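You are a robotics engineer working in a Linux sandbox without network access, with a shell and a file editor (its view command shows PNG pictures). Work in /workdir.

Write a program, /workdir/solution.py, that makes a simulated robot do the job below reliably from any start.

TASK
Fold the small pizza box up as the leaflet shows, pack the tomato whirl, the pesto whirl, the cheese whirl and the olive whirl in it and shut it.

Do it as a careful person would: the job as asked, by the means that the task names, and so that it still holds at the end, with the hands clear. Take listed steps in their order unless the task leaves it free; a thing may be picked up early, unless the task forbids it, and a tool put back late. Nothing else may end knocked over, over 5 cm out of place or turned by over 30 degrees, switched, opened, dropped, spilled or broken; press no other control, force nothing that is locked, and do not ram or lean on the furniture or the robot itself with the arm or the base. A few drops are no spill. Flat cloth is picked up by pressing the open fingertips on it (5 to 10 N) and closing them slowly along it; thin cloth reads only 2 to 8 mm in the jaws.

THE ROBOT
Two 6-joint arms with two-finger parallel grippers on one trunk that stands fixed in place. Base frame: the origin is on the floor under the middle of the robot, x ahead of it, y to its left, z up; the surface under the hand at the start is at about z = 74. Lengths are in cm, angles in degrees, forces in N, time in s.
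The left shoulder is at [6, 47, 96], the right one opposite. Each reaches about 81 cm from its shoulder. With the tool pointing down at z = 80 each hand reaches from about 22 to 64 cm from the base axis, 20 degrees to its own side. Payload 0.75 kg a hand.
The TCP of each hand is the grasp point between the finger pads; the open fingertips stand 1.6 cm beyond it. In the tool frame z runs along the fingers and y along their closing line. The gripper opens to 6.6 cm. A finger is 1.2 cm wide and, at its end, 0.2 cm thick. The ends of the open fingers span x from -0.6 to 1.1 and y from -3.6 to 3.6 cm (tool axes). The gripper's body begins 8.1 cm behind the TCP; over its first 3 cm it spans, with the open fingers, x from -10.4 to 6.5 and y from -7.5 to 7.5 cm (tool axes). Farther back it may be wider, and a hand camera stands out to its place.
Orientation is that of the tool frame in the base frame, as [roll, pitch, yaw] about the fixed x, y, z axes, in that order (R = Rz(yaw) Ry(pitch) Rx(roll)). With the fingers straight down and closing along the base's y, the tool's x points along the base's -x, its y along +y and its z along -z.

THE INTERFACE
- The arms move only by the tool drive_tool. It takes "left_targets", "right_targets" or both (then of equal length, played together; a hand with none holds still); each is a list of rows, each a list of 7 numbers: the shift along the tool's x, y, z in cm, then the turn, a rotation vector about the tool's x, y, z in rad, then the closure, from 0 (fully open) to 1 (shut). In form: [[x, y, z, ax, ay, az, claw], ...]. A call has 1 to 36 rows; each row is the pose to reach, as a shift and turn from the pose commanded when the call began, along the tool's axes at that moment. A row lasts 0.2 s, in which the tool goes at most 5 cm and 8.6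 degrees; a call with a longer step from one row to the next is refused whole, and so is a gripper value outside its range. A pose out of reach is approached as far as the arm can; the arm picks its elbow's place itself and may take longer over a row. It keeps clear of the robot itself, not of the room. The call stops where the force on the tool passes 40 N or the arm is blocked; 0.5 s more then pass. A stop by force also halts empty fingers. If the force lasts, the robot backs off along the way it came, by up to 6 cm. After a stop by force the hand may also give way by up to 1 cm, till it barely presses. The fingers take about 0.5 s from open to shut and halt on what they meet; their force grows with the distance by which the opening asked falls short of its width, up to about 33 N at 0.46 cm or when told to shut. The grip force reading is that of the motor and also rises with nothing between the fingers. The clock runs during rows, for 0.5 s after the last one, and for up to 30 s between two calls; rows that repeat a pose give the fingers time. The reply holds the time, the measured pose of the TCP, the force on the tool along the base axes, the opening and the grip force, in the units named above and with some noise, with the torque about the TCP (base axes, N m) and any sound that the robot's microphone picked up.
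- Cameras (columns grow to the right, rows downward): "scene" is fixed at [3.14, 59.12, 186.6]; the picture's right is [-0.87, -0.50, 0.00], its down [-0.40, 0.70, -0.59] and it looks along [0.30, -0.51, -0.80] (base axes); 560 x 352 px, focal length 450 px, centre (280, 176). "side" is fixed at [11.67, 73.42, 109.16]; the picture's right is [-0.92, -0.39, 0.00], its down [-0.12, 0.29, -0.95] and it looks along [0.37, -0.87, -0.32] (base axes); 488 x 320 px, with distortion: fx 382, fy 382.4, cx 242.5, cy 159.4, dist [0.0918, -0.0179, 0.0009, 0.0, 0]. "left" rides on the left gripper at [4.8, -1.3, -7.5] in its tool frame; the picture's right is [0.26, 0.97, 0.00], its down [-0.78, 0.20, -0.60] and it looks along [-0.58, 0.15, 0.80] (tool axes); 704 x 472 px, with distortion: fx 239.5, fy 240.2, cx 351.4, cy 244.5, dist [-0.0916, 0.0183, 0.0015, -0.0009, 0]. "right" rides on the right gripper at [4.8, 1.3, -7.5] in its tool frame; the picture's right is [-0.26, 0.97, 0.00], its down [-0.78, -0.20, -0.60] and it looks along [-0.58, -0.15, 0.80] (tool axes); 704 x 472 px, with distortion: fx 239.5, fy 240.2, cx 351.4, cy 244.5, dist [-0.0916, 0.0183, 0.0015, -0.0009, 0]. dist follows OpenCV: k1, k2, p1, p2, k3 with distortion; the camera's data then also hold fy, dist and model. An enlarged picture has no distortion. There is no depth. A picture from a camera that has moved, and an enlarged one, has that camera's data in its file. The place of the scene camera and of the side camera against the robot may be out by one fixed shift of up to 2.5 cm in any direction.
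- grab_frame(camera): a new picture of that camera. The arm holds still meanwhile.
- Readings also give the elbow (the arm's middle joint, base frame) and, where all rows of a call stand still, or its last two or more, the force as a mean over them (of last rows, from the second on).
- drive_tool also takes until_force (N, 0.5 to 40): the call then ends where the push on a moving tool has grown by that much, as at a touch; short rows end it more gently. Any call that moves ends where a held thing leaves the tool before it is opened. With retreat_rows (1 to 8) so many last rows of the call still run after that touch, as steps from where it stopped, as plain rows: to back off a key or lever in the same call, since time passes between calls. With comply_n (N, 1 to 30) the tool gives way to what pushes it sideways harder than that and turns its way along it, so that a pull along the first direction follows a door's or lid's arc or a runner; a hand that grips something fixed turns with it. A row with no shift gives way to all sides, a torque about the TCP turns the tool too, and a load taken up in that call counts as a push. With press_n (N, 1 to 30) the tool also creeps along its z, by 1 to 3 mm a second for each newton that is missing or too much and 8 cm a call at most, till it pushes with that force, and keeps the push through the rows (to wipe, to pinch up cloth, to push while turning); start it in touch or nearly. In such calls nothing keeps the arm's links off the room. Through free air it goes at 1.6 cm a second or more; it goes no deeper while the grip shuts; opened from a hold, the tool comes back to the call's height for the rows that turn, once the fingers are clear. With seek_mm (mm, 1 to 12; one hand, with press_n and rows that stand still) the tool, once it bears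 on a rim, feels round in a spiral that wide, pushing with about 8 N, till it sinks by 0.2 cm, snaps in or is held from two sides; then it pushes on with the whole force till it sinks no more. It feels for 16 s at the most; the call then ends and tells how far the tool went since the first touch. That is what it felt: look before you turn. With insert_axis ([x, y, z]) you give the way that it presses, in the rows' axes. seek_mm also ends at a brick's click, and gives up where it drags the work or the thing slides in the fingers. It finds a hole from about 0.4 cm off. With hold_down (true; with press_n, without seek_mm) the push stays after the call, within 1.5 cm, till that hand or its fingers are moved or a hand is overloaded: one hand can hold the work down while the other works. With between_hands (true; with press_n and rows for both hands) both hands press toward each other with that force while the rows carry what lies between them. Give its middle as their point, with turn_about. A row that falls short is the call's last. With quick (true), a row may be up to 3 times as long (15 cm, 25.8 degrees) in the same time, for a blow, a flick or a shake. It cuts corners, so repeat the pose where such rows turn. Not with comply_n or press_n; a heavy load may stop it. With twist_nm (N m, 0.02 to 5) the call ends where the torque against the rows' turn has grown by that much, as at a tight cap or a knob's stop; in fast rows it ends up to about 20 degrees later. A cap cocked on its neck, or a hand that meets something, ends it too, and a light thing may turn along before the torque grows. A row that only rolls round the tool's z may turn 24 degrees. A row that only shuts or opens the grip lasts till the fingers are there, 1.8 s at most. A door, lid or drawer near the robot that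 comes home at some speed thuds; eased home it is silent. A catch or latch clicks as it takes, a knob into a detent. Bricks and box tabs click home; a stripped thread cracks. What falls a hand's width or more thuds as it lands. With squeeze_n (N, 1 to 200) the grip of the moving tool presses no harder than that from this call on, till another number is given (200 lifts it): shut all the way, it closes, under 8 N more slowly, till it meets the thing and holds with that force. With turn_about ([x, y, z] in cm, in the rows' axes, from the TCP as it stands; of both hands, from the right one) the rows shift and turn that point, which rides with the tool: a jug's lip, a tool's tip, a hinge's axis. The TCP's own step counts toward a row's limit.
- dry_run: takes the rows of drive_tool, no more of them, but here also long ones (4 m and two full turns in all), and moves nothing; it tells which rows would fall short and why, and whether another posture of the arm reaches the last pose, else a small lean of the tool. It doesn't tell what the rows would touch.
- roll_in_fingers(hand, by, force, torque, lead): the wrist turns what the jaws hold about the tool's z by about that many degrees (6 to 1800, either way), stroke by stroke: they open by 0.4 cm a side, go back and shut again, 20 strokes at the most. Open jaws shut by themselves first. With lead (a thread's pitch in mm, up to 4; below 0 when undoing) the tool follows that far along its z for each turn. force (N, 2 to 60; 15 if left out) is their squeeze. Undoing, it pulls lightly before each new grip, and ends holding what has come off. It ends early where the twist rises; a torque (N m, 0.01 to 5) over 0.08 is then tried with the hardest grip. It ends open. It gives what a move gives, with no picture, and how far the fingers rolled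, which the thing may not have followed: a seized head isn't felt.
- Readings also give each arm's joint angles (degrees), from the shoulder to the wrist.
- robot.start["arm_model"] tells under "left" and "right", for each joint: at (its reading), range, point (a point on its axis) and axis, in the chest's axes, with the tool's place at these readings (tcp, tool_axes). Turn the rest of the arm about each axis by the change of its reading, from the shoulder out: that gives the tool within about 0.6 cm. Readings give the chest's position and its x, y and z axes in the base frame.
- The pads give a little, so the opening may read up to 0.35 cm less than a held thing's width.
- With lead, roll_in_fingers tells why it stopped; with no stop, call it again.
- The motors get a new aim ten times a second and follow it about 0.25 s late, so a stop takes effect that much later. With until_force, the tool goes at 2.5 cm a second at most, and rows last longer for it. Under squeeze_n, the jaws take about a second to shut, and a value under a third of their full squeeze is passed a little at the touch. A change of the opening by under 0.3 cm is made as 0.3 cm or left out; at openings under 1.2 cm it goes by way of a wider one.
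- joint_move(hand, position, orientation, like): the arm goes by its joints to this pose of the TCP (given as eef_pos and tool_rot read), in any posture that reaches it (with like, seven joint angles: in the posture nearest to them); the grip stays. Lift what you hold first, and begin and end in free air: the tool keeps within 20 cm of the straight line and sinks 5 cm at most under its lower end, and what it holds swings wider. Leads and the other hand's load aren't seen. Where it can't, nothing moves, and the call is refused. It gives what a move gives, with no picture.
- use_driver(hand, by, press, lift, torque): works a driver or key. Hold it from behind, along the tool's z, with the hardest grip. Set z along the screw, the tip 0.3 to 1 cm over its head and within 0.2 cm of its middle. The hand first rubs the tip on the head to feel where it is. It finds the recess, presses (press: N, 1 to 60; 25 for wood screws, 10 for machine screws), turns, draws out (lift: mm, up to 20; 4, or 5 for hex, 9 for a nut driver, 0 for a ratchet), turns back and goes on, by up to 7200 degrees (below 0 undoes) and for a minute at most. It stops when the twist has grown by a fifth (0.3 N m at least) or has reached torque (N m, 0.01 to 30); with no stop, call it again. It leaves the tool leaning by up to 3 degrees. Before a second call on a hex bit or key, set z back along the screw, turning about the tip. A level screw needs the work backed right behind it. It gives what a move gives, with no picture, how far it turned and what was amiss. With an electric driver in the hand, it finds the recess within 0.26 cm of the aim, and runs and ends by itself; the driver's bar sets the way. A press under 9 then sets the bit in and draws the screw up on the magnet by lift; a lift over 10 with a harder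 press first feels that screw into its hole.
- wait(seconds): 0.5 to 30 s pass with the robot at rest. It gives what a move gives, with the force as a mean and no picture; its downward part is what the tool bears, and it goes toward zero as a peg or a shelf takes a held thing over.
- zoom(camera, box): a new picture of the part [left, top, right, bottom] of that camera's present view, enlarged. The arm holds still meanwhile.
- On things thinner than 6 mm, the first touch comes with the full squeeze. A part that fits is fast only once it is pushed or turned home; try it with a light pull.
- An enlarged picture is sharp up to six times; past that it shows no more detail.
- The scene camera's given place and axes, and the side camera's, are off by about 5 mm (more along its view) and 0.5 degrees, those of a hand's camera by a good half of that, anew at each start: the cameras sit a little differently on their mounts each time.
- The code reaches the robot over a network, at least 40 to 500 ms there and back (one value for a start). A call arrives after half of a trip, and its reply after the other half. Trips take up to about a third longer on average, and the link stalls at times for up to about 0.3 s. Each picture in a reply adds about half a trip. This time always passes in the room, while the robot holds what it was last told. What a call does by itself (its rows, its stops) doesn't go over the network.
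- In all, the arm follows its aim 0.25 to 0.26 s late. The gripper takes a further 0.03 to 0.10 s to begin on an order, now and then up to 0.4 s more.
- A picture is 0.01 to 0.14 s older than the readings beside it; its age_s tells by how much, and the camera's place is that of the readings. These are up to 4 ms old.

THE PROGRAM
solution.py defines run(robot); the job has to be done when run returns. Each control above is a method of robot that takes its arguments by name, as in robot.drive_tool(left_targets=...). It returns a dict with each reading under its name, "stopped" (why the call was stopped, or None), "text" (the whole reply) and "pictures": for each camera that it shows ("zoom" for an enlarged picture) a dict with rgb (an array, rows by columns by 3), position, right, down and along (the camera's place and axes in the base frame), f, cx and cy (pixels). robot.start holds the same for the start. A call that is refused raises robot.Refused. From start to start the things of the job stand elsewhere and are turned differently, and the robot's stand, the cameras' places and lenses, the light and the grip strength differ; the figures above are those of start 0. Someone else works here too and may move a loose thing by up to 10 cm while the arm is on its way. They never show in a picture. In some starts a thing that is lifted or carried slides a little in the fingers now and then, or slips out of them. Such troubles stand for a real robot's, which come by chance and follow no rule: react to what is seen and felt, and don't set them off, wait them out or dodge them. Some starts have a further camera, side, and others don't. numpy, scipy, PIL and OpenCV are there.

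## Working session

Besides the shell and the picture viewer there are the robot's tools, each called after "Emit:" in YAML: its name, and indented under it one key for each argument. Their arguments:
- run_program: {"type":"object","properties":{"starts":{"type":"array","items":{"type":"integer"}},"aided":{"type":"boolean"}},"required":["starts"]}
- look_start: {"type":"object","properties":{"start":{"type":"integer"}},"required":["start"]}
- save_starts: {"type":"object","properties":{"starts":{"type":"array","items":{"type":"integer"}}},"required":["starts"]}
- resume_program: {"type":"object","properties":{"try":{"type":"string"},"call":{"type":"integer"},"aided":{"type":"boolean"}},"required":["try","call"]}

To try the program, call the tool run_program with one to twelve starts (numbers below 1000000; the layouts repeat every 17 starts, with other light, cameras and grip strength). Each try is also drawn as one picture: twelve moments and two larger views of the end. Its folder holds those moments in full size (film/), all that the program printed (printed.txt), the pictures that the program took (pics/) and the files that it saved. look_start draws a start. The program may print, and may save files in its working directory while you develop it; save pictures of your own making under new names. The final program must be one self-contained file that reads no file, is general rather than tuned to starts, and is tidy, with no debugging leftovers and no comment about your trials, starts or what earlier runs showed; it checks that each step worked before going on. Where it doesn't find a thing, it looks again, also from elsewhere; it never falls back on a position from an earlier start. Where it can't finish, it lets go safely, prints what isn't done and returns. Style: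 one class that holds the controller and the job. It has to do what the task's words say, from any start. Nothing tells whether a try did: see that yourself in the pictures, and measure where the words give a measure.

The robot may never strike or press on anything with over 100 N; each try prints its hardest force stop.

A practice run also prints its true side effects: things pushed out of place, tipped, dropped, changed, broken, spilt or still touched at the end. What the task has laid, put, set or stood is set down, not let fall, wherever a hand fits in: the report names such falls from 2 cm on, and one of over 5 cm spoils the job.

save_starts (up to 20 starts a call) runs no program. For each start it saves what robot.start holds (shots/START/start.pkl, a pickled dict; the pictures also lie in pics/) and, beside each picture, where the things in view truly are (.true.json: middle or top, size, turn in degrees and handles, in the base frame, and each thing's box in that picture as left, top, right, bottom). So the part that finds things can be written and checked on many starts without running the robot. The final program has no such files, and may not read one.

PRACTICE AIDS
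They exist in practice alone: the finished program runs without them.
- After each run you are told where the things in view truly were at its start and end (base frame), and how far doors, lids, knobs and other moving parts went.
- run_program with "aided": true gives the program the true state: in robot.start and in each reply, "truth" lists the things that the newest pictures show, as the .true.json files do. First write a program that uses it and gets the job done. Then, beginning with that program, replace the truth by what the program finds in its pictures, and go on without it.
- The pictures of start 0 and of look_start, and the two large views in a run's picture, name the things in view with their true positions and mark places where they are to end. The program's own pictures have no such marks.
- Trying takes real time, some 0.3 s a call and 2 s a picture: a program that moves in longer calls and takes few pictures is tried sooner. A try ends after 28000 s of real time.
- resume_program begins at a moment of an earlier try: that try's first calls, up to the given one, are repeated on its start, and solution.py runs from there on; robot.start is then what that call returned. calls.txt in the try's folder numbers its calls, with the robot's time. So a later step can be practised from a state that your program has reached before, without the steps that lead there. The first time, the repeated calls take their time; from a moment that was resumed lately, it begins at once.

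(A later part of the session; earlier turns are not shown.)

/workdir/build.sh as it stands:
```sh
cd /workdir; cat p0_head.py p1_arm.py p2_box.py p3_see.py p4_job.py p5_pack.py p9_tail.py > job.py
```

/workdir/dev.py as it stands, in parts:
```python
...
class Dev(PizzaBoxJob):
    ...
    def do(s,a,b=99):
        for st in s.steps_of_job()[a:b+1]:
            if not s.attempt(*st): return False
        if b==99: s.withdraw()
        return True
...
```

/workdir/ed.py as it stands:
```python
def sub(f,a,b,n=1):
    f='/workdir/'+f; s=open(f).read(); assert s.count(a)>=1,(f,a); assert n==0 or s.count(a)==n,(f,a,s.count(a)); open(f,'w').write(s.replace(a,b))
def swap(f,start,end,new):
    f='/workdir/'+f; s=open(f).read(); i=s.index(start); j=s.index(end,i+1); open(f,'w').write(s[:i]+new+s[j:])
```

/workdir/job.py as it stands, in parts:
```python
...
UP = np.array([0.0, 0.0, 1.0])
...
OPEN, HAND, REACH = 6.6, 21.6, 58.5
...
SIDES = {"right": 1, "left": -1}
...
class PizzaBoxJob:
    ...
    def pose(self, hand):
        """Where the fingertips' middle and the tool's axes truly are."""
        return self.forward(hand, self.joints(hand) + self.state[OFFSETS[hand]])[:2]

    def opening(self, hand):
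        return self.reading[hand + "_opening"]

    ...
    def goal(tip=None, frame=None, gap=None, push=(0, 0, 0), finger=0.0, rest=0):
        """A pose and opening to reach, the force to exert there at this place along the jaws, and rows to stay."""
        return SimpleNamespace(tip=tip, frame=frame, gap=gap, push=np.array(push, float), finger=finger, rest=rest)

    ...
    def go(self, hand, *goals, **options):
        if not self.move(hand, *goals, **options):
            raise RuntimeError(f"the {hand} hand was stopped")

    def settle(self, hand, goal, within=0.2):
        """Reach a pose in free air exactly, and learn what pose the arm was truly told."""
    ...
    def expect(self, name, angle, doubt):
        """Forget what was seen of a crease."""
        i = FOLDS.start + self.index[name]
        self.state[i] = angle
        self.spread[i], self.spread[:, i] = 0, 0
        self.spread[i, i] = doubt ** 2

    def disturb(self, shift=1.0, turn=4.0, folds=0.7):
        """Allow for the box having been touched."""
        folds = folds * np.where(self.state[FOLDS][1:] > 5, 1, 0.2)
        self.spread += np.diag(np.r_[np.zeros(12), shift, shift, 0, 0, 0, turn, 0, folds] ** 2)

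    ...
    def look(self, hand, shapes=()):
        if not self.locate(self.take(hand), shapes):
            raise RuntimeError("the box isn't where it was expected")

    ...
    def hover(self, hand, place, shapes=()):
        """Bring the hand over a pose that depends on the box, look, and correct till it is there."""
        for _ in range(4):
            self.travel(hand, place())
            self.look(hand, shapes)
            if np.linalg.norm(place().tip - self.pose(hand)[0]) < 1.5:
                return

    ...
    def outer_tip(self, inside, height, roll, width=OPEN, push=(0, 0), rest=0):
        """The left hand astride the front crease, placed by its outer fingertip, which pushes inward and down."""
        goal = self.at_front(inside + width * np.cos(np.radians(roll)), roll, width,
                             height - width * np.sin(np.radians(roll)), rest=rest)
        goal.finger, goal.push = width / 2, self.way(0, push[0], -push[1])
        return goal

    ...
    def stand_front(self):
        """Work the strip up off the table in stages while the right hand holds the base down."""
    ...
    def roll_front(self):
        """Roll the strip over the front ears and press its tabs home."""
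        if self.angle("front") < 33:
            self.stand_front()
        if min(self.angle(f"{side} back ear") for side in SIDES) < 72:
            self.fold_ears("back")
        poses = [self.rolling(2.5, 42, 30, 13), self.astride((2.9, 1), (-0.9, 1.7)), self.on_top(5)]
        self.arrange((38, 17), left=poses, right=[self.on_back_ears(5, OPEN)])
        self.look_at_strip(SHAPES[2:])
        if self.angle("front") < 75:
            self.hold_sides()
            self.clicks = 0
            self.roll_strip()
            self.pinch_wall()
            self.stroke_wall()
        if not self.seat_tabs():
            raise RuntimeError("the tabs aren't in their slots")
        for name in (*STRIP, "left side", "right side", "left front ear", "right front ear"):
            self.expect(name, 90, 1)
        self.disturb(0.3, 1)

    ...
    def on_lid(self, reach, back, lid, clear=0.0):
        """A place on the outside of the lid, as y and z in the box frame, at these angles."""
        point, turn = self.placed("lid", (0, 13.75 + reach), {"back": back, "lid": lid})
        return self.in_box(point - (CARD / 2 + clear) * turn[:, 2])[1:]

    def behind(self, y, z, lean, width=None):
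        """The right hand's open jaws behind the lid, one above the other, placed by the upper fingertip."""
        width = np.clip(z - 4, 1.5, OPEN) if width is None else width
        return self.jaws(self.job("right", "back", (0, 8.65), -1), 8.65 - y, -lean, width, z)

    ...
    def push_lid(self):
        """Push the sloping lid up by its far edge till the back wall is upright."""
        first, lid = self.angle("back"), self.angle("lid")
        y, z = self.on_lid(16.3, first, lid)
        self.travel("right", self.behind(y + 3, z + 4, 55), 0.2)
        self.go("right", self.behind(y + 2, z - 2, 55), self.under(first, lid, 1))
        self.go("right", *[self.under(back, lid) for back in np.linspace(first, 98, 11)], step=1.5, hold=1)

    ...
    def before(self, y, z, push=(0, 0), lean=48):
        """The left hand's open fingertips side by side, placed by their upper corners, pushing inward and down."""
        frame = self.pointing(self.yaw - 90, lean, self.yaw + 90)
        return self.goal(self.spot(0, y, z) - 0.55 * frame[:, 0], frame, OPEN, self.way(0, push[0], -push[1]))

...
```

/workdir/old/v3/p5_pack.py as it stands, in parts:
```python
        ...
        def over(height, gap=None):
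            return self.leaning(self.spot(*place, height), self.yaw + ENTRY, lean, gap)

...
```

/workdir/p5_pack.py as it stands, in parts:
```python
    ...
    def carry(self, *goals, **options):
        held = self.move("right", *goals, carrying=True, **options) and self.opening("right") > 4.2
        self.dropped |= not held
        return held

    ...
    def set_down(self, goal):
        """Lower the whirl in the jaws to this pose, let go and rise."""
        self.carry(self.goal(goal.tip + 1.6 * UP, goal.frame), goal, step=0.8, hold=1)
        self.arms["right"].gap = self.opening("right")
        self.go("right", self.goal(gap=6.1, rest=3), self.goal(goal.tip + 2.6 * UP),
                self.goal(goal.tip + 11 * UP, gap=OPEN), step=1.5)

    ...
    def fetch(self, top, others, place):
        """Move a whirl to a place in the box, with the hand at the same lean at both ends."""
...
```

```bash
cd /workdir && python3 - <<'E'
from ed import *
sub('p4_job.py','''            self.stand_front()
        if min(''','''            self.stand_front()
            for side in SIDES:
                self.expect(f"{side} back ear", 65, 15)
        if min(''')
E
sh build.sh; sed -n '/the back wall and the lid/,/def steps_of_job/p' job.py
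```

```text
# The shapes of the back wall and the lid: laid back, sprung open, ajar and shut.
LIDS = [dict(back=30, lid=0), dict(back=48, lid=15), dict(back=53, lid=35), dict(back=53, lid=55, flap=70),
        dict(back=88, lid=80, flap=95), dict(back=90, lid=92, flap=88)]

# The whirls, the height at which the tray bears them, their places in the box and the way in.
WHIRL_RADIUS, WHIRL_HEIGHT, TRAY = 2.6, 2.2, 0.4
PLACES = [(2.3, 2.5), (-3.9, 2.5), (2.3, -3.7), (-3.9, -3.7)]
ENTRY = -135

# How far below a whirl's top the fingertips take it: as a rule, and where they have to stay above the tray's rim.
GRIP, SHALLOW_GRIP = 1.6, 1.1

# What is estimated: each arm's joint offsets, the box's place and turn, and the angle of each crease.
OFFSETS = {"left": slice(0, 6), "right": slice(6, 12)}
PLACE, TURN, FOLDS = slice(12, 15), slice(15, 18), slice(18, 33)


class PizzaBoxJob:
    def __init__(self, robot):
        self.robot = robot
        self.reading = robot.start
        self.table, self.loose, self.limit, self.clicks, self.dropped = None, None, 60.5, 0, False
        self.missed = []
        self.random = np.random.default_rng(0)
        self.state = np.zeros(FOLDS.stop)
        self.state[PLACE], self.state[TURN] = (40, 10, 74), (0, 0, 180)
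        self.spread = np.diag(np.r_[[1.5, 1.5, 1.5, 2.5, 3, 3.5] * 2, 30, 30, 0.3, 0.1, 0.1, 90, [0.2] * 15] ** 2)
        self.build_blank()
        self.arms = {hand: self.build_arm(hand) for hand in HANDS}
        for hand in HANDS:
            self.resume(hand)

    # ------------------------------------------------------------------ geometry

    @staticmethod
    def rot(axis, degrees=1.0):
        return cv2.Rodrigues(np.radians(np.asarray(axis, float) * degrees))[0]

    @staticmethod
    def rotvec(matrix):
        return Rotation.from_matrix(matrix).as_rotvec(degrees=True)

    @staticmethod
    def unit(vector):
        return vector / (np.linalg.norm(vector, axis=-1, keepdims=True) + 1e-9)

    @staticmethod
    def wrap(degrees):
        return (degrees + 180) % 360 - 180

    def pointing(self, yaw, lean=0.0, toward=0.0):
        """Fingers down and turned by yaw, then leant so that the tips point toward an azimuth."""
        return self.rot(self.rot(UP, toward) @ [0, -1, 0], lean) @ self.rot(UP, yaw) @ DOWN

    # ------------------------------------------------------------------ the arms

    def build_arm(self, hand):
        model = self.reading["arm_model"][hand]
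        chest, axes = np.array(self.reading["chest position"]), np.array(self.reading["chest axes"])
        return SimpleNamespace(
            zero=np.array(model["at"])[JOINTS],
            limits=np.array(model["range"])[JOINTS].T,
            points=np.array(model["point"])[JOINTS] @ axes + chest,
            axes=self.unit(np.array(model["axis"])[JOINTS] @ axes),
            tcp=np.array(model["tcp"]) @ axes + chest,
            frame=Rotation.from_matrix((np.array(model["tool_axes"]) @ axes).T).as_matrix(),
            gap=OPEN, mount=np.zeros(6), trust=0, cast=None, held=None)

    def joints(self, hand):
        return np.array(self.reading[hand + "_joint angles"], float)[JOINTS]

    def forward(self, hand, joints):
        """The fingertips' middle, the tool's axes, and each joint's point and axis."""
        arm = self.arms[hand]
        turn, shift, points, axes = np.eye(3), np.zeros(3), [], []
        for point, axis, angle in zip(arm.points, arm.axes, joints - arm.zero):
            points.append(turn @ point + shift)
            axes.append(turn @ axis)
            turn = turn @ self.rot(axis, angle)
            shift = points[-1] - turn @ point
        frame = turn @ arm.frame
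        return turn @ arm.tcp + shift + frame @ TIP, frame, np.array(points), np.array(axes)

    def eased(self, hand, tip, frame):
        """The tool's axes, leant about the fingertips as far as it takes to keep the wrist in reach."""
        line = tip - self.arms[hand].points[1]
        length = np.linalg.norm(line)
        most = np.arccos(np.clip((length ** 2 + HAND ** 2 - REACH ** 2) / (2 * length * HAND), -1, 1))
        lean = np.degrees(np.arccos(frame[:, 2] @ line / length) - most)
        return self.rot(self.unit(np.cross(frame[:, 2], line)), max(lean, 0)) @ frame

    def inverse(self, hand, tip, frame, seed, margin=0.0):
        """The joint readings at which the hand truly has this pose, and by how much they miss it."""
        low, high = self.arms[hand].limits
        offsets, joints, frame = self.state[OFFSETS[hand]], np.array(seed, float), self.eased(hand, tip, frame)
        for _ in range(40):
            at, axes_now, points, axes = self.forward(hand, joints + offsets)
            error = np.r_[tip - at, 0.35 * self.rotvec(frame @ axes_now.T)]
            if np.abs(error).max() < 2e-3:
                break
            slope = np.c_[np.radians(np.cross(axes, at - points)), 0.35 * axes].T
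            step = slope.T @ np.linalg.solve(slope @ slope.T + 1e-4 * np.eye(6), error)
            joints = np.clip(joints + step * min(1, 17 / np.abs(step).max()), low + margin, high - margin)
        return joints, np.linalg.norm(error)

    def posture(self, hand, goal):
        """Joint angles for a pose, found afresh, and by how much they miss it."""
        arm = self.arms[hand]
        seed = np.array([0.0, 20, 70, 0, 85, 0])
        bearing = [np.degrees(np.arctan2(*(point - arm.points[0])[1::-1]))
                   for point in (self.forward(hand, seed)[0], goal.tip - HAND * goal.frame[:, 2])]
        seed[0] = np.sign(arm.axes[0, 2]) * self.wrap(bearing[1] - bearing[0])
        found = [self.inverse(hand, goal.tip, goal.frame, seed + [0, 0, 0, 0, 0, roll], 3) for roll in (0, 110, -110)]
        return min(found, key=lambda posture: round(posture[1], 1))

    def strain(self, hand, goals):
        """How awkward a path is: the worst miss, and else how near the wrist comes to the end of its roll."""
        joints, worst = self.posture(hand, goals[0])[0], 0
        for goal in goals:
            joints, miss = self.inverse(hand, goal.tip, goal.frame, joints, 3)
            worst = max(worst, 100 * miss + abs(joints[5]))
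        return worst

    def pose(self, hand):
        """Where the fingertips' middle and the tool's axes truly are."""
        return self.forward(hand, self.joints(hand) + self.state[OFFSETS[hand]])[:2]

    def opening(self, hand):
        return self.reading[hand + "_opening"]

    @staticmethod
    def goal(tip=None, frame=None, gap=None, push=(0, 0, 0), finger=0.0, rest=0):
        """A pose and opening to reach, the force to exert there at this place along the jaws, and rows to stay."""
        return SimpleNamespace(tip=tip, frame=frame, gap=gap, push=np.array(push, float), finger=finger, rest=rest)

    def lead(self, hand, joints, wrench=np.zeros(6)):
        """How far the soft joints must be told ahead to bear the hand and exert this force and torque."""
        tip, frame, points, axes = self.forward(hand, joints + self.state[OFFSETS[hand]])
        wrench = wrench + WEIGHT * np.r_[UP, np.cross(UP, WEIGHT_BEHIND * frame[:, 2])]
        return np.degrees(np.c_[np.cross(axes, tip - points), axes] @ wrench / 100 / STIFFNESS)

    def resume(self, hand):
        """Take up an arm that has been told to stay where it is."""
        arm = self.arms[hand]
        arm.aim, arm.sense, arm.load, arm.gain = self.joints(hand), np.zeros(6), np.zeros(6), 0.8
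        tip, frame = self.forward(hand, arm.aim + 0.75 * self.lead(hand, arm.aim))[:2]
        arm.sent = tip - frame @ TIP, frame

    def recover(self, hand):
        """A stop of one hand leaves both told to stay where they are: give the other its push again."""
        other = HANDS[hand == "left"]
        push = self.arms[other].load[:3]
        self.resume(hand)
        self.resume(other)
        if push.any():
            self.move(other, self.goal(push=push))

    def plan(self, hand, goals, step, turn, hold):
        """Rows of joint angles, with the lead that the soft and sticky joints need to get there."""
        arm = self.arms[hand]
        offsets = self.state[OFFSETS[hand]]
        joints, sense, load, gap = arm.aim, arm.sense, arm.load, arm.gap
        tip, frame = self.forward(hand, joints + offsets)[:2]
        rows, before = [], joints + self.lead(hand, joints, load)
        for goal in goals:
            end_tip = tip if goal.tip is None else np.array(goal.tip, float)
            end_frame = frame if goal.frame is None else goal.frame
            end_gap = gap if goal.gap is None else goal.gap
            swing = self.rotvec(end_frame @ frame.T)
            end_load = np.r_[goal.push, np.cross(end_frame[:, 1] * goal.finger, goal.push)]
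            count = int(np.ceil(max(1, np.linalg.norm(end_tip - tip) / step, np.linalg.norm(swing) / turn,
                                    np.linalg.norm(end_load[:3] - load[:3]) / 5)))
            for part in np.arange(1, count + 1) / count:
                at = tip + part * (end_tip - tip)
                wrench = load + part * (end_load - load)
                reached, miss = self.inverse(hand, at, self.rot(swing, part) @ frame, joints)
                if miss > 0.5:
                    raise RuntimeError(f"the {hand} hand can't reach {np.round(at, 1)}")
                lead = self.lead(hand, reached, wrench)
                sense = np.clip(sense + (reached + lead - before) / 0.15, -1, 1)
                joints, before = reached, reached + lead
                rows.append(SimpleNamespace(aim=joints, sense=sense, load=wrench, gap=gap + part * (end_gap - gap),
                                            joints=before + STICTION * sense))
            rows += rows[-1:] * goal.rest
            tip, frame, gap, load = end_tip, end_frame, end_gap, end_load
        rows += rows[-1:] * max(hold, int(gap != arm.gap))
        gaps = [arm.gap] + [row.gap for row in rows]
        return [SimpleNamespace(**{**vars(row), "gap": late}) for row, late in zip(rows, gaps)]

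    def steps(self, hand, rows):
        """The tool poses to command for these rows, none too far from the one before."""
        queue, (last_tcp, last_frame) = [], self.arms[hand].sent
        for row in rows:
            tip, frame = self.forward(hand, row.joints)[:2]
            shift, swing = tip - frame @ TIP - last_tcp, self.rotvec(frame @ last_frame.T)
            count = int(np.ceil(max(1, np.linalg.norm(shift) / 4.8, np.linalg.norm(swing) / 8.3)))
            for part in np.arange(1, count + 1) / count:
                queue.append((last_tcp + part * shift, self.rot(swing, part) @ last_frame, row))
            last_tcp, last_frame = queue[-1][:2]
        return queue

    def move(self, hand, *goals, step=2.5, turn=6.0, hold=0, carrying=False, **options):
        """Go through the goals. False if the hand was stopped on the way or lost what it was carrying."""
        arm = self.arms[hand]
        queue = self.steps(hand, self.plan(hand, goals, step, turn, hold))
        while queue:
            chunk, (origin, axes) = queue[:36], arm.sent
            rows = [np.r_[(tcp - origin) @ axes, np.radians(self.rotvec(axes.T @ frame)),
                          np.clip(1 - row.gap / OPEN, 0, 1)].tolist() for tcp, frame, row in chunk]
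            self.reading = self.robot.drive_tool(**{hand + "_targets": rows}, **options)
            stopped = self.reading["stopped"]
            self.clicks += self.reading["text"].count("click")
            number = re.search(r"row (\d+)", stopped or "")
            done = min(int(number.group(1)), len(chunk)) if number else len(chunk)
            (tcp, frame, row), queue = chunk[done - 1], queue[done:]
            arm.sent, arm.aim, arm.sense, arm.load, arm.gap = (tcp, frame), row.aim, row.sense, row.load, row.gap
            if stopped:
                self.recover(hand)
                if carrying or "left the tool" not in stopped:
                    return False
                queue = self.steps(hand, [row] + [entry[2] for entry in queue])
        return "out of reach" not in self.reading["text"]

    def go(self, hand, *goals, **options):
        if not self.move(hand, *goals, **options):
            raise RuntimeError(f"the {hand} hand was stopped")

    def settle(self, hand, goal, within=0.2):
        """Reach a pose in free air exactly, and learn what pose the arm was truly told."""
        arm, goals = self.arms[hand], []
        change = self.posture(hand, goal)[0] - arm.aim
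        start, count = self.pose(hand)[0], int(abs(change[5]) / 60)
        for part in np.arange(1, count + 1) / (count + 1):
            midway = self.forward(hand, arm.aim + part * change + self.state[OFFSETS[hand]])[1]
            goals.append(self.goal(start + part * (goal.tip - start), midway))
        for _ in range(3):
            self.go(hand, *goals, self.goal(goal.tip, goal.frame, goal.gap), turn=8)
            goals = []
            (aimed, aimed_frame), (now, now_frame) = (self.forward(hand, q)[:2] for q in (arm.aim, self.joints(hand)))
            miss, arm.aim = np.linalg.norm(now - aimed), self.joints(hand)
            if miss > 3:
                raise RuntimeError(f"the {hand} hand is held back")
            tcp, sent = arm.sent
            turned = self.rot(self.rotvec(now_frame @ aimed_frame.T), arm.gain) @ sent
            arm.sent = tcp + (sent - turned) @ TIP + arm.gain * (now - aimed), turned
            arm.gain = max(0.7 * arm.gain, 0.4)
            if miss < within:
                break

    def travel(self, hand, goal, within=0.6):
        """Go to a pose in free air, over whatever part of the box is in the way."""
        tip, card = self.pose(hand)[0], self.outline()
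        apart = np.linalg.norm((card[:, None] - np.linspace(tip, goal.tip, 12))[..., :2], axis=2).min(1)
        clear = (card[:, 2] + np.select([apart < 7, apart < 13], [2.5, -2.5], -99)).max()
        if np.linalg.norm(goal.tip - tip) > 4:
            if tip[2] < clear - 0.5:
                self.go(hand, self.goal(np.r_[tip[:2], clear]))
            if goal.tip[2] < clear - 0.5:
                self.settle(hand, self.goal(np.r_[goal.tip[:2], clear], goal.frame, goal.gap), 3)
        self.settle(hand, goal, within)

    def lift(self, hand, height=10):
        self.go(hand, self.goal(), self.goal(self.pose(hand)[0] + height * UP))

    def park(self, hand):
        place = np.array(PARKING[hand], float)
        if np.linalg.norm(self.pose(hand)[0] - place) > 3:
            self.travel(hand, self.goal(place, DOWN, OPEN), 3)

    def back_off(self, hand):
        """Open the jaws and draw the hand back and up."""
        tip, frame = self.pose(hand)
        self.arms[hand].gap = self.opening(hand)
        if tip[2] < self.outline()[:, 2].max() + 3:
            self.move(hand, self.goal(gap=min(self.opening(hand) + 2, OPEN), rest=3),
                      self.goal(tip + 5 * (UP - frame[:, 2])), step=1.5, squeeze_n=200)

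    # ------------------------------------------------------------------ the box

    def build_blank(self):
< truncated lines 281-1377 >
....0):
        """The right hand with one fingertip on the lid and the other against the back wall."""
        y, z = self.on_lid(5.5, 90, lid)
        run, drop = 8.8 + back_off - y, z - 4.0
        return self.behind(y, z, np.degrees(np.arctan2(drop, run)), min(np.hypot(run, drop), OPEN))

    def lid_felt(self):
        """The lid's angle, were it against the right hand's fingertips with the back wall upright."""
        tip, frame = self.pose("right")
        tips = [self.in_box(tip + sign * self.opening("right") / 2 * frame[:, 1]) for sign in (1, -1)]
        return max([np.degrees(np.arctan2(8.65 - y, z - 5.25)) for _, y, z in tips if y < 7.5], default=0)

    def before(self, y, z, push=(0, 0), lean=48):
        """The left hand's open fingertips side by side, placed by their upper corners, pushing inward and down."""
        frame = self.pointing(self.yaw - 90, lean, self.yaw + 90)
        return self.goal(self.spot(0, y, z) - 0.55 * frame[:, 0], frame, OPEN, self.way(0, push[0], -push[1]))

    def on_flap(self, lid, slant, clear=0.0, push=0.0):
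        """The left hand on the flap, above the front wall, with the flap at this angle from straight up."""
        reach = min(self.on_lid(16.3, 90, lid)[1] - 6.9, 2.9)
        point, turn = self.placed("flap", (0, 30.05 + reach), {"back": 90, "lid": lid, "flap": slant - lid})
        return self.before(*self.in_box(point - (CARD / 2 + clear) * turn[:, 2])[1:], (push, 0))

    def look_at_lid(self, shapes=()):
        self.disturb(0.5, 2)
        self.travel("left", self.before(-12, 18, lean=60), 2)
        self.look("left", shapes)

    def push_back(self):
        """Push the back wall upright under a lid that is already creased."""
        def on_wall(back, clear=0.0):
            return self.behind(*(self.on_lid(-1.9, back, 0, clear) + [-0.4, 0.6]), 55, 0.7)

        first = self.angle("back")
        self.travel("right", on_wall(90, 8), 0.2)
        self.go("right", on_wall(first, 1.5), *[on_wall(back) for back in np.linspace(first, 90, 5)], step=0.7)

    def lower_lid(self):
        """Tip the lid over till its wings are in the box, while the left hand keeps the box from sliding."""
        self.hover("left", lambda: self.before(-13, 12, lean=60))
        self.settle("left", self.before(-10.5, 4.3))
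        self.go("left", self.before(-8.8, 4.3), step=0.7)
        if self.angle("back", "lid") < 75:
            self.push_lid()
            first = min(self.lid_felt(), 60)
            for reach, lid in ((11, 14), (9, 20), (7.5, 28), (6.3, 35), (5.5, 42)):
                lid = max(lid, first)
                self.go("right", self.behind(*self.on_lid(reach, 90, lid), min(52, 82 - lid), OPEN), step=1)
        else:
            self.push_back()
            first = np.clip(self.angle("lid"), 46, 64)
        for lid, back_off in ((46, 1.0), (52, 0.5), (58, 0.3), (64, 0.2), (70, 0.1)):
            if lid >= first - 3:
                self.go("right", self.over_hinge(lid, back_off), step=0.7, turn=3)
        self.go("left", self.before(-13, 4.3), self.before(-14, 12))

    def tuck_flap(self):
        """Push the flap behind the front wall with the left hand while the right one takes the lid down."""
        aim = 70
        for _ in range(5):
            self.expect("back", 89, 2.3)
            self.expect("lid", self.lid_felt(), 7)
            self.look_at_lid()
            first = self.angle("lid")
            if abs(first - 67) < 3.5:
                break
            aim += np.clip(67 - first, -8, 8)
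            self.go("right", self.over_hinge(aim), step=0.5)
        else:
            raise RuntimeError("the wings don't go into the box")
        slant = first + min(self.angle("flap") - 5, 50)
        self.settle("left", self.on_flap(first, slant, 2))
        slants = np.linspace(slant + 5, 184, 7)
        self.go("left", *[self.on_flap(first, slant, 0, 4 * (slant > 160)) for slant in slants], step=0.7)
        for lid in np.linspace(first, 80, 6)[1:]:
            self.go("left", self.on_flap(lid, 183, 0, 4), step=0.5)
            self.go("right", self.over_hinge(aim + 1.25 * (lid - first)), step=0.5)
        self.go("left", self.before(-10, 7.5), self.before(-10, 11), step=1.5)
        self.move("right", self.over_hinge(aim + 88 - first), step=0.5)
        self.go("left", self.before(-5, 11), self.before(-5, 6.5), step=1)
        self.move("left", self.before(-5, 6.2, (0, 10)), hold=3)
        self.lift("left")
        self.go("right", self.over_hinge(65, 2))
        self.lift("right")

    def is_shut(self):
        return self.angle("back", "lid") > 174

    def shut(self):
        if not self.is_shut():
            self.arrange((36, 7), left=[self.before(-8.8, 4.3), self.before(-5, 11)],
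                         right=[self.under(33, 0), self.over_hinge(46), self.over_hinge(90)])
            self.lower_lid()
            self.tuck_flap()
            self.park("right")
            self.look_at_lid(LIDS)
        if not self.is_shut():
            raise RuntimeError("the lid has sprung open")

    # ------------------------------------------------------------------ packing

    def bearing(self, point):
        """The azimuth of a point from the right shoulder."""
        return np.degrees(np.arctan2(*(point - self.arms["right"].points[0])[1::-1]))

    def leaning(self, tip, toward, lean, gap=None):
        """The hand leant toward an azimuth, with level jaws and its camera underneath."""
        return self.goal(tip, self.pointing(toward, lean, toward), gap)

    def lean_for(self, tip, toward):
        """The smallest lean at which the right hand reaches a point with room to spare."""
        for lean in range(0, 55, 5):
            wrist = tip - HAND * self.pointing(toward, lean, toward)[:, 2]
            if np.linalg.norm(wrist - self.arms["right"].points[1]) < REACH - 1:
                break
        return lean

    def clearance(self, goal):
        """How far the gripper's body stays from the box in a pose; below zero where they might meet."""
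        card = (self.outline() - goal.tip) @ goal.frame + TIP
        return np.maximum(BODY.min(0) - 20 * UP - card, card - BODY.max(0)).max(1).min()

    def finger_room(self, goal, others):
        """How far the open fingers stay from the walls and from other whirls when they come down to a pose."""
        card = self.outline()
        card, room = card[card[:, 2] > self.state[PLACE][2] + 1.5], []
        for side in (1, -1):
            for back in (0, 2, 4, 6):
                finger = goal.tip + goal.frame @ [0, side * (3.45 + 0.2 * back), -back]
                apart = np.maximum(finger - card, [-99, -99, 0])
                room.append(np.linalg.norm(apart, axis=1).min() - 0.5 - 0.3 * back)
                room += [np.linalg.norm((finger - whirl.top)[:2]) - WHIRL_RADIUS - 0.5 for whirl in others if not back]
        return min(room)

    def is_packed(self, whirl):
        return np.abs(self.in_box(whirl.top)[:2]).max() < 7

    def off_places(self, whirls):
        """The distance of each whirl from each place in the box."""
        return np.linalg.norm(np.reshape([self.in_box(whirl.top)[:2] for whirl in whirls], (-1, 1, 2)) - PLACES, axis=2)

    def loose_whirls(self, count):
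        """Look from one place after another till this many whirls are seen outside the box."""
        found, last_seen = [], [] if self.loose is None else [self.loose.mean(0)[:2] - [3, 0]]
        for x, y in (*last_seen, *LOOKOUTS["right"]):
            seen = self.whirls(self.overlook("right", x, y), (x + 4, y), 26)
            found += [whirl for whirl in seen if not self.is_packed(whirl)
                      and all(np.linalg.norm(whirl.top - other.top) > 4.5 for other in found)]
            if len(found) >= count:
                break
        if not found:
            raise RuntimeError("no whirl is to be seen")
        return sorted(found, key=lambda whirl: -whirl.score)[:count]

    def find_whirls(self):
        self.loose = np.array([whirl.top for whirl in self.loose_whirls(len(PLACES))])

    def packed_whirls(self):
        """Look into the box from above."""
        self.travel("right", self.leaning(self.spot(2, 2, 15), self.yaw + ENTRY, 15, OPEN), 2)
        view = self.take("right")
        if not self.locate(view):
            raise RuntimeError("the box isn't where it was expected")
        packed = [whirl for whirl in self.whirls(view, self.spot(0, 0), 10) if self.is_packed(whirl)]
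        if self.dropped and packed:
            self.find_raised(packed, view, self.way(4, -7))
        return packed

    def carry(self, *goals, **options):
        held = self.move("right", *goals, carrying=True, **options) and self.opening("right") > 4.2
        self.dropped |= not held
        return held

    def pick(self, top, toward, lean, depth):
        """Take up the whirl that was seen here. False if it isn't in the jaws afterwards."""
        near = False
        for _ in range(6):
            self.travel("right", self.leaning(top + (1.3 if near else 6) * UP, toward, lean, OPEN), 0.4)
            view = self.take("right")
            seen = self.whirls(view, top, 12, top[2] if near else None)
            whirl = min(seen, key=lambda other: np.linalg.norm(other.top - top), default=None)
            if whirl is None or np.linalg.norm((whirl.top - top)[:2]) > 4:
                return False
            if self.dropped and not near:
                jaws = self.pose("right")[1][:, 1]
                self.find_raised([whirl], view, 6 * jaws * np.sign(jaws @ self.way(0, self.in_box(top)[1] - 18)))
            off, top = np.linalg.norm(whirl.top - top), whirl.top
            if near and off < 1:
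                break
            near = off < 1.5
        else:
            return False
        grip = self.leaning(top - depth * UP, toward, lean)
        self.missed.append(toward)
        self.settle("right", self.leaning(top + 1.2 * UP, toward, lean))
        self.go("right", grip, step=0.8)
        self.go("right", self.goal(gap=0), hold=7, squeeze_n=4)
        ring = np.array([self.rot(UP, angle) @ [WHIRL_RADIUS + 0.4, 0, 0] for angle in range(0, 360, 30)])
        self.arms["right"].held = np.vstack([ring + (depth + 0.3) * UP, ring + (depth - 2.5) * UP]) @ grip.frame + TIP
        return 4.4 < self.opening("right") < 5.7 and self.carry(self.goal(grip.tip + 4.2 * UP))

    def set_down(self, goal):
        """Lower the whirl in the jaws to this pose, let go and rise."""
        self.carry(self.goal(goal.tip + 1.6 * UP, goal.frame), goal, step=0.8, hold=1)
        self.arms["right"].gap = self.opening("right")
        self.go("right", self.goal(gap=6.1, rest=3), self.goal(goal.tip + 2.6 * UP),
                self.goal(goal.tip + 11 * UP, gap=OPEN), step=1.5)

    def put(self, place, lean, depth):
        """Carry the whirl in the jaws low round the lid, and set it down at a place in the box."""
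        def at(x, y, height):
            return self.leaning(self.spot(x, y, height + GRIP - depth), self.yaw + ENTRY, lean)

        tip, frame = self.pose("right")
        (x, y, z), wide = self.in_box(tip), -16 - 7 * np.sin(np.radians(lean))
        corners = [(x, 39), (wide, 39)] if y > 8 and x > -9 else [(wide, y)] if y > 8 else []
        path = [self.goal(tip, frame), *[self.goal(self.spot(*corner, z), frame) for corner in corners[:1]],
                *[at(*corner, z) for corner in corners]]
        path += [at(wide, 4, z), at(wide, 4, 7.5), at(-4, place[1], 7.5)] if corners else [at(x, y, 7.5)]
        self.disturb(0.5, 1.5)
        if not self.carry(*path):
            return
        for _ in range(3):
            above = at(*place, 7.5)
            if not self.carry(above):
                return
            if not self.locate(self.take("right")):
                if self.carry(*path[::-1]):
                    self.set_down(self.goal(tip - 4.2 * UP, frame))
                raise RuntimeError("the box isn't where it was expected")
            if np.linalg.norm(at(*place, 7.5).tip - above.tip) < 1.5:
                break
        self.settle("right", at(*place, 6.5))
        self.set_down(at(*place, 0.9))
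        self.disturb(0.3, 1)

    def fetch(self, top, others, place):
        """Move a whirl to a place in the box, with the hand at the same lean at both ends."""
        def merit(turn, lean):
            grip = self.leaning(top - depth * UP, turn, lean)
            room = min(self.clearance(grip), 2.5) + 3 * min(self.finger_room(grip, others), 0.8)
            tried = sum(abs(self.wrap(2 * (turn - missed))) < 50 for missed in self.missed)
            return room - abs(self.wrap(turn - entry)) / 90 - lean / 20 - 0.7 * tried

        entry, radial = self.yaw + ENTRY, self.bearing(top)
        depth = SHALLOW_GRIP if len(self.missed) % 3 else GRIP
        least = max(self.lean_for(self.spot(*place, 6.5), entry), self.lean_for(top + 3 * UP, radial))
        ways = [(turn, lean) for turn in radial + np.arange(-90, 91, 15) for lean in range(least, max(least, 25) + 6, 5)
                if self.lean_for(top + 3 * UP, turn) <= lean]
        turn, lean = max(ways, key=lambda way: merit(*way))
        try:
            if self.pick(top, turn, lean, depth):
                self.missed.clear()
                self.put(place, lean, depth)
        finally:
            self.arms["right"].held = None

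    def astray(self, packed):
        """A whirl in the box that lies on another one or takes up two places, if there is any."""
        off, raised = self.off_places(packed), [whirl for whirl in packed if whirl.raised]
        if not raised and len(packed) < (off < 5).any(0).sum():
            return packed[off.min(1).argmax()]
        return max(raised, key=lambda whirl: whirl.top[2], default=None)

    def pack(self):
        """Pack the tomato, the pesto, the cheese and the olive whirl, told apart by their colours."""
        order = [lambda whirl: -whirl.red, lambda whirl: whirl.red + 0.4 * whirl.light, lambda whirl: -whirl.light,
                 lambda whirl: whirl.light]
        for _ in range(14):
            self.arrange((35, 6), right=[self.leaning(self.spot(*place, 6.5), self.yaw + ENTRY, lean)
                                         for place, lean in zip(PLACES, (25, 25, 25, 35))])
            packed = self.packed_whirls()
            whirl, loose = self.astray(packed), []
            if whirl is None:
                if len(packed) >= len(PLACES):
                    return
                loose = self.loose_whirls(len(PLACES) - len(packed))
                whirl = min(loose, key=order[len(packed)])
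            room = self.off_places([other for other in packed if other is not whirl or other.raised]).min(0, initial=5)
            self.fetch(whirl.top, [other for other in packed + loose if other is not whirl], PLACES[room.argmax()])
        raise RuntimeError("the whirls aren't all in the box")

    # ------------------------------------------------------------------ the job

    def steps_of_job(self):
```

```bash
cd /workdir && python3 - <<'E'
from ed import *
swap('p5_pack.py','''        self.disturb(0.5, 1.5)
        if not self.carry(*path):''','''    def fetch(''','''        try:
            if self.carry(*path):
                self.lower_in(partial(at, *place))
        finally:
            if self.arms["right"].gap == 0 and self.opening("right") > 4.2:
                reached = np.argmin([np.linalg.norm(goal.tip - self.pose("right")[0]) for goal in path])
                if self.carry(*path[reached::-1]):
                    self.set_down(self.goal(tip - 4.2 * UP, frame))

''')
sub('p5_pack.py','''    def put(self, place, lean, depth):
        """Carry the whirl in the jaws low round the lid, and set it down at a place in the box."""
''','''    def lower_in(self, over_place):
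        """Look at the box from above the whirl's place, follow it if it has moved, and set the whirl down."""
        self.disturb(0.5, 1.5)
        for _ in range(3):
            above = over_place(7.5)
            if not self.carry(above):
                return
            self.look("right")
            if np.linalg.norm(over_place(7.5).tip - above.tip) < 1.5:
                break
        self.settle("right", over_place(6.5))
        self.set_down(over_place(0.9))
        self.disturb(0.3, 1)

    def put(self, place, lean, depth):
        """Carry the whirl in the jaws low round the lid to a place in the box; after trouble, take it back."""
''')
sub('p5_pack.py','''        self.carry(self.goal(goal.tip + 1.6 * UP, goal.frame), goal, step=0.8, hold=1)
''','''        self.carry(self.goal(goal.tip + 1.6 * UP, goal.frame), goal, step=0.8, hold=1)
''')
E
sh build.sh; python3 -c "import dev" && cat > solution.py <<'E'
import sys
sys.path.insert(0,'/workdir')
from dev import *
class Faulty(Dev):
    """Each fault is thrown once, to try the way back."""
    def once(s,k):
        if k in s.faults: s.faults.remove(k); print('FAULT',k,s.robot.n); return True
    def push_front(s):
        if not s.once('low'): return super().push_front()
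        s.settle("left", s.outer_tip(-3, 9, -25)); s.expect('front',45,2); s.fake=True
    def roll_front(s):
        if s.once('again'): s.expect('front',30,5)
        super().roll_front()
    def lower_in(s,over):
        s.n_in=getattr(s,'n_in',0)+1
        if s.n_in==s.which and s.once('carry'):
            s.carry(over(7.5)); raise RuntimeError('injected')
        super().lower_in(over)
    def tuck_flap(s):
        if s.once('lowered'): raise RuntimeError('injected')
        super().tuck_flap()
    def on_flap(s,lid,slant,*a):
        if slant==183 and lid>73 and s.once('tuck'): raise RuntimeError('injected')
        return super().on_flap(lid,slant,*a)
    def lower_lid(s):
        if s.once('early'):
            s.hover("left", lambda: s.before(-13, 12, lean=60)); s.settle("left", s.before(-10.5, 4.3)); s.go("left", s.before(-8.8, 4.3), step=0.7)
            s.push_lid()
            for reach, lid in ((11, 14), (9, 20), (7.5, 28), (6.3, 35), (5.5, 42)):
                s.go("right", s.behind(*s.on_lid(reach, 90, lid), min(52, 82 - lid), OPEN), step=1)
            raise RuntimeError('injected')
        super().lower_lid()
@guard
def run(robot):
    h=int(abs(robot.start['left_eef_pos'][0]*100)+abs(robot.start['right_eef_pos'][1]*100))
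    d=Faulty(robot); d.which=1+h%4
    d.faults={['lowered','tuck','early'][h%3],'carry'}|({'again'} if h%2 else set()); print('FAULTS',sorted(d.faults),d.which)
    d.do(0,99)
E
cp solution.py faulty.py
```

```text
(no output)
```

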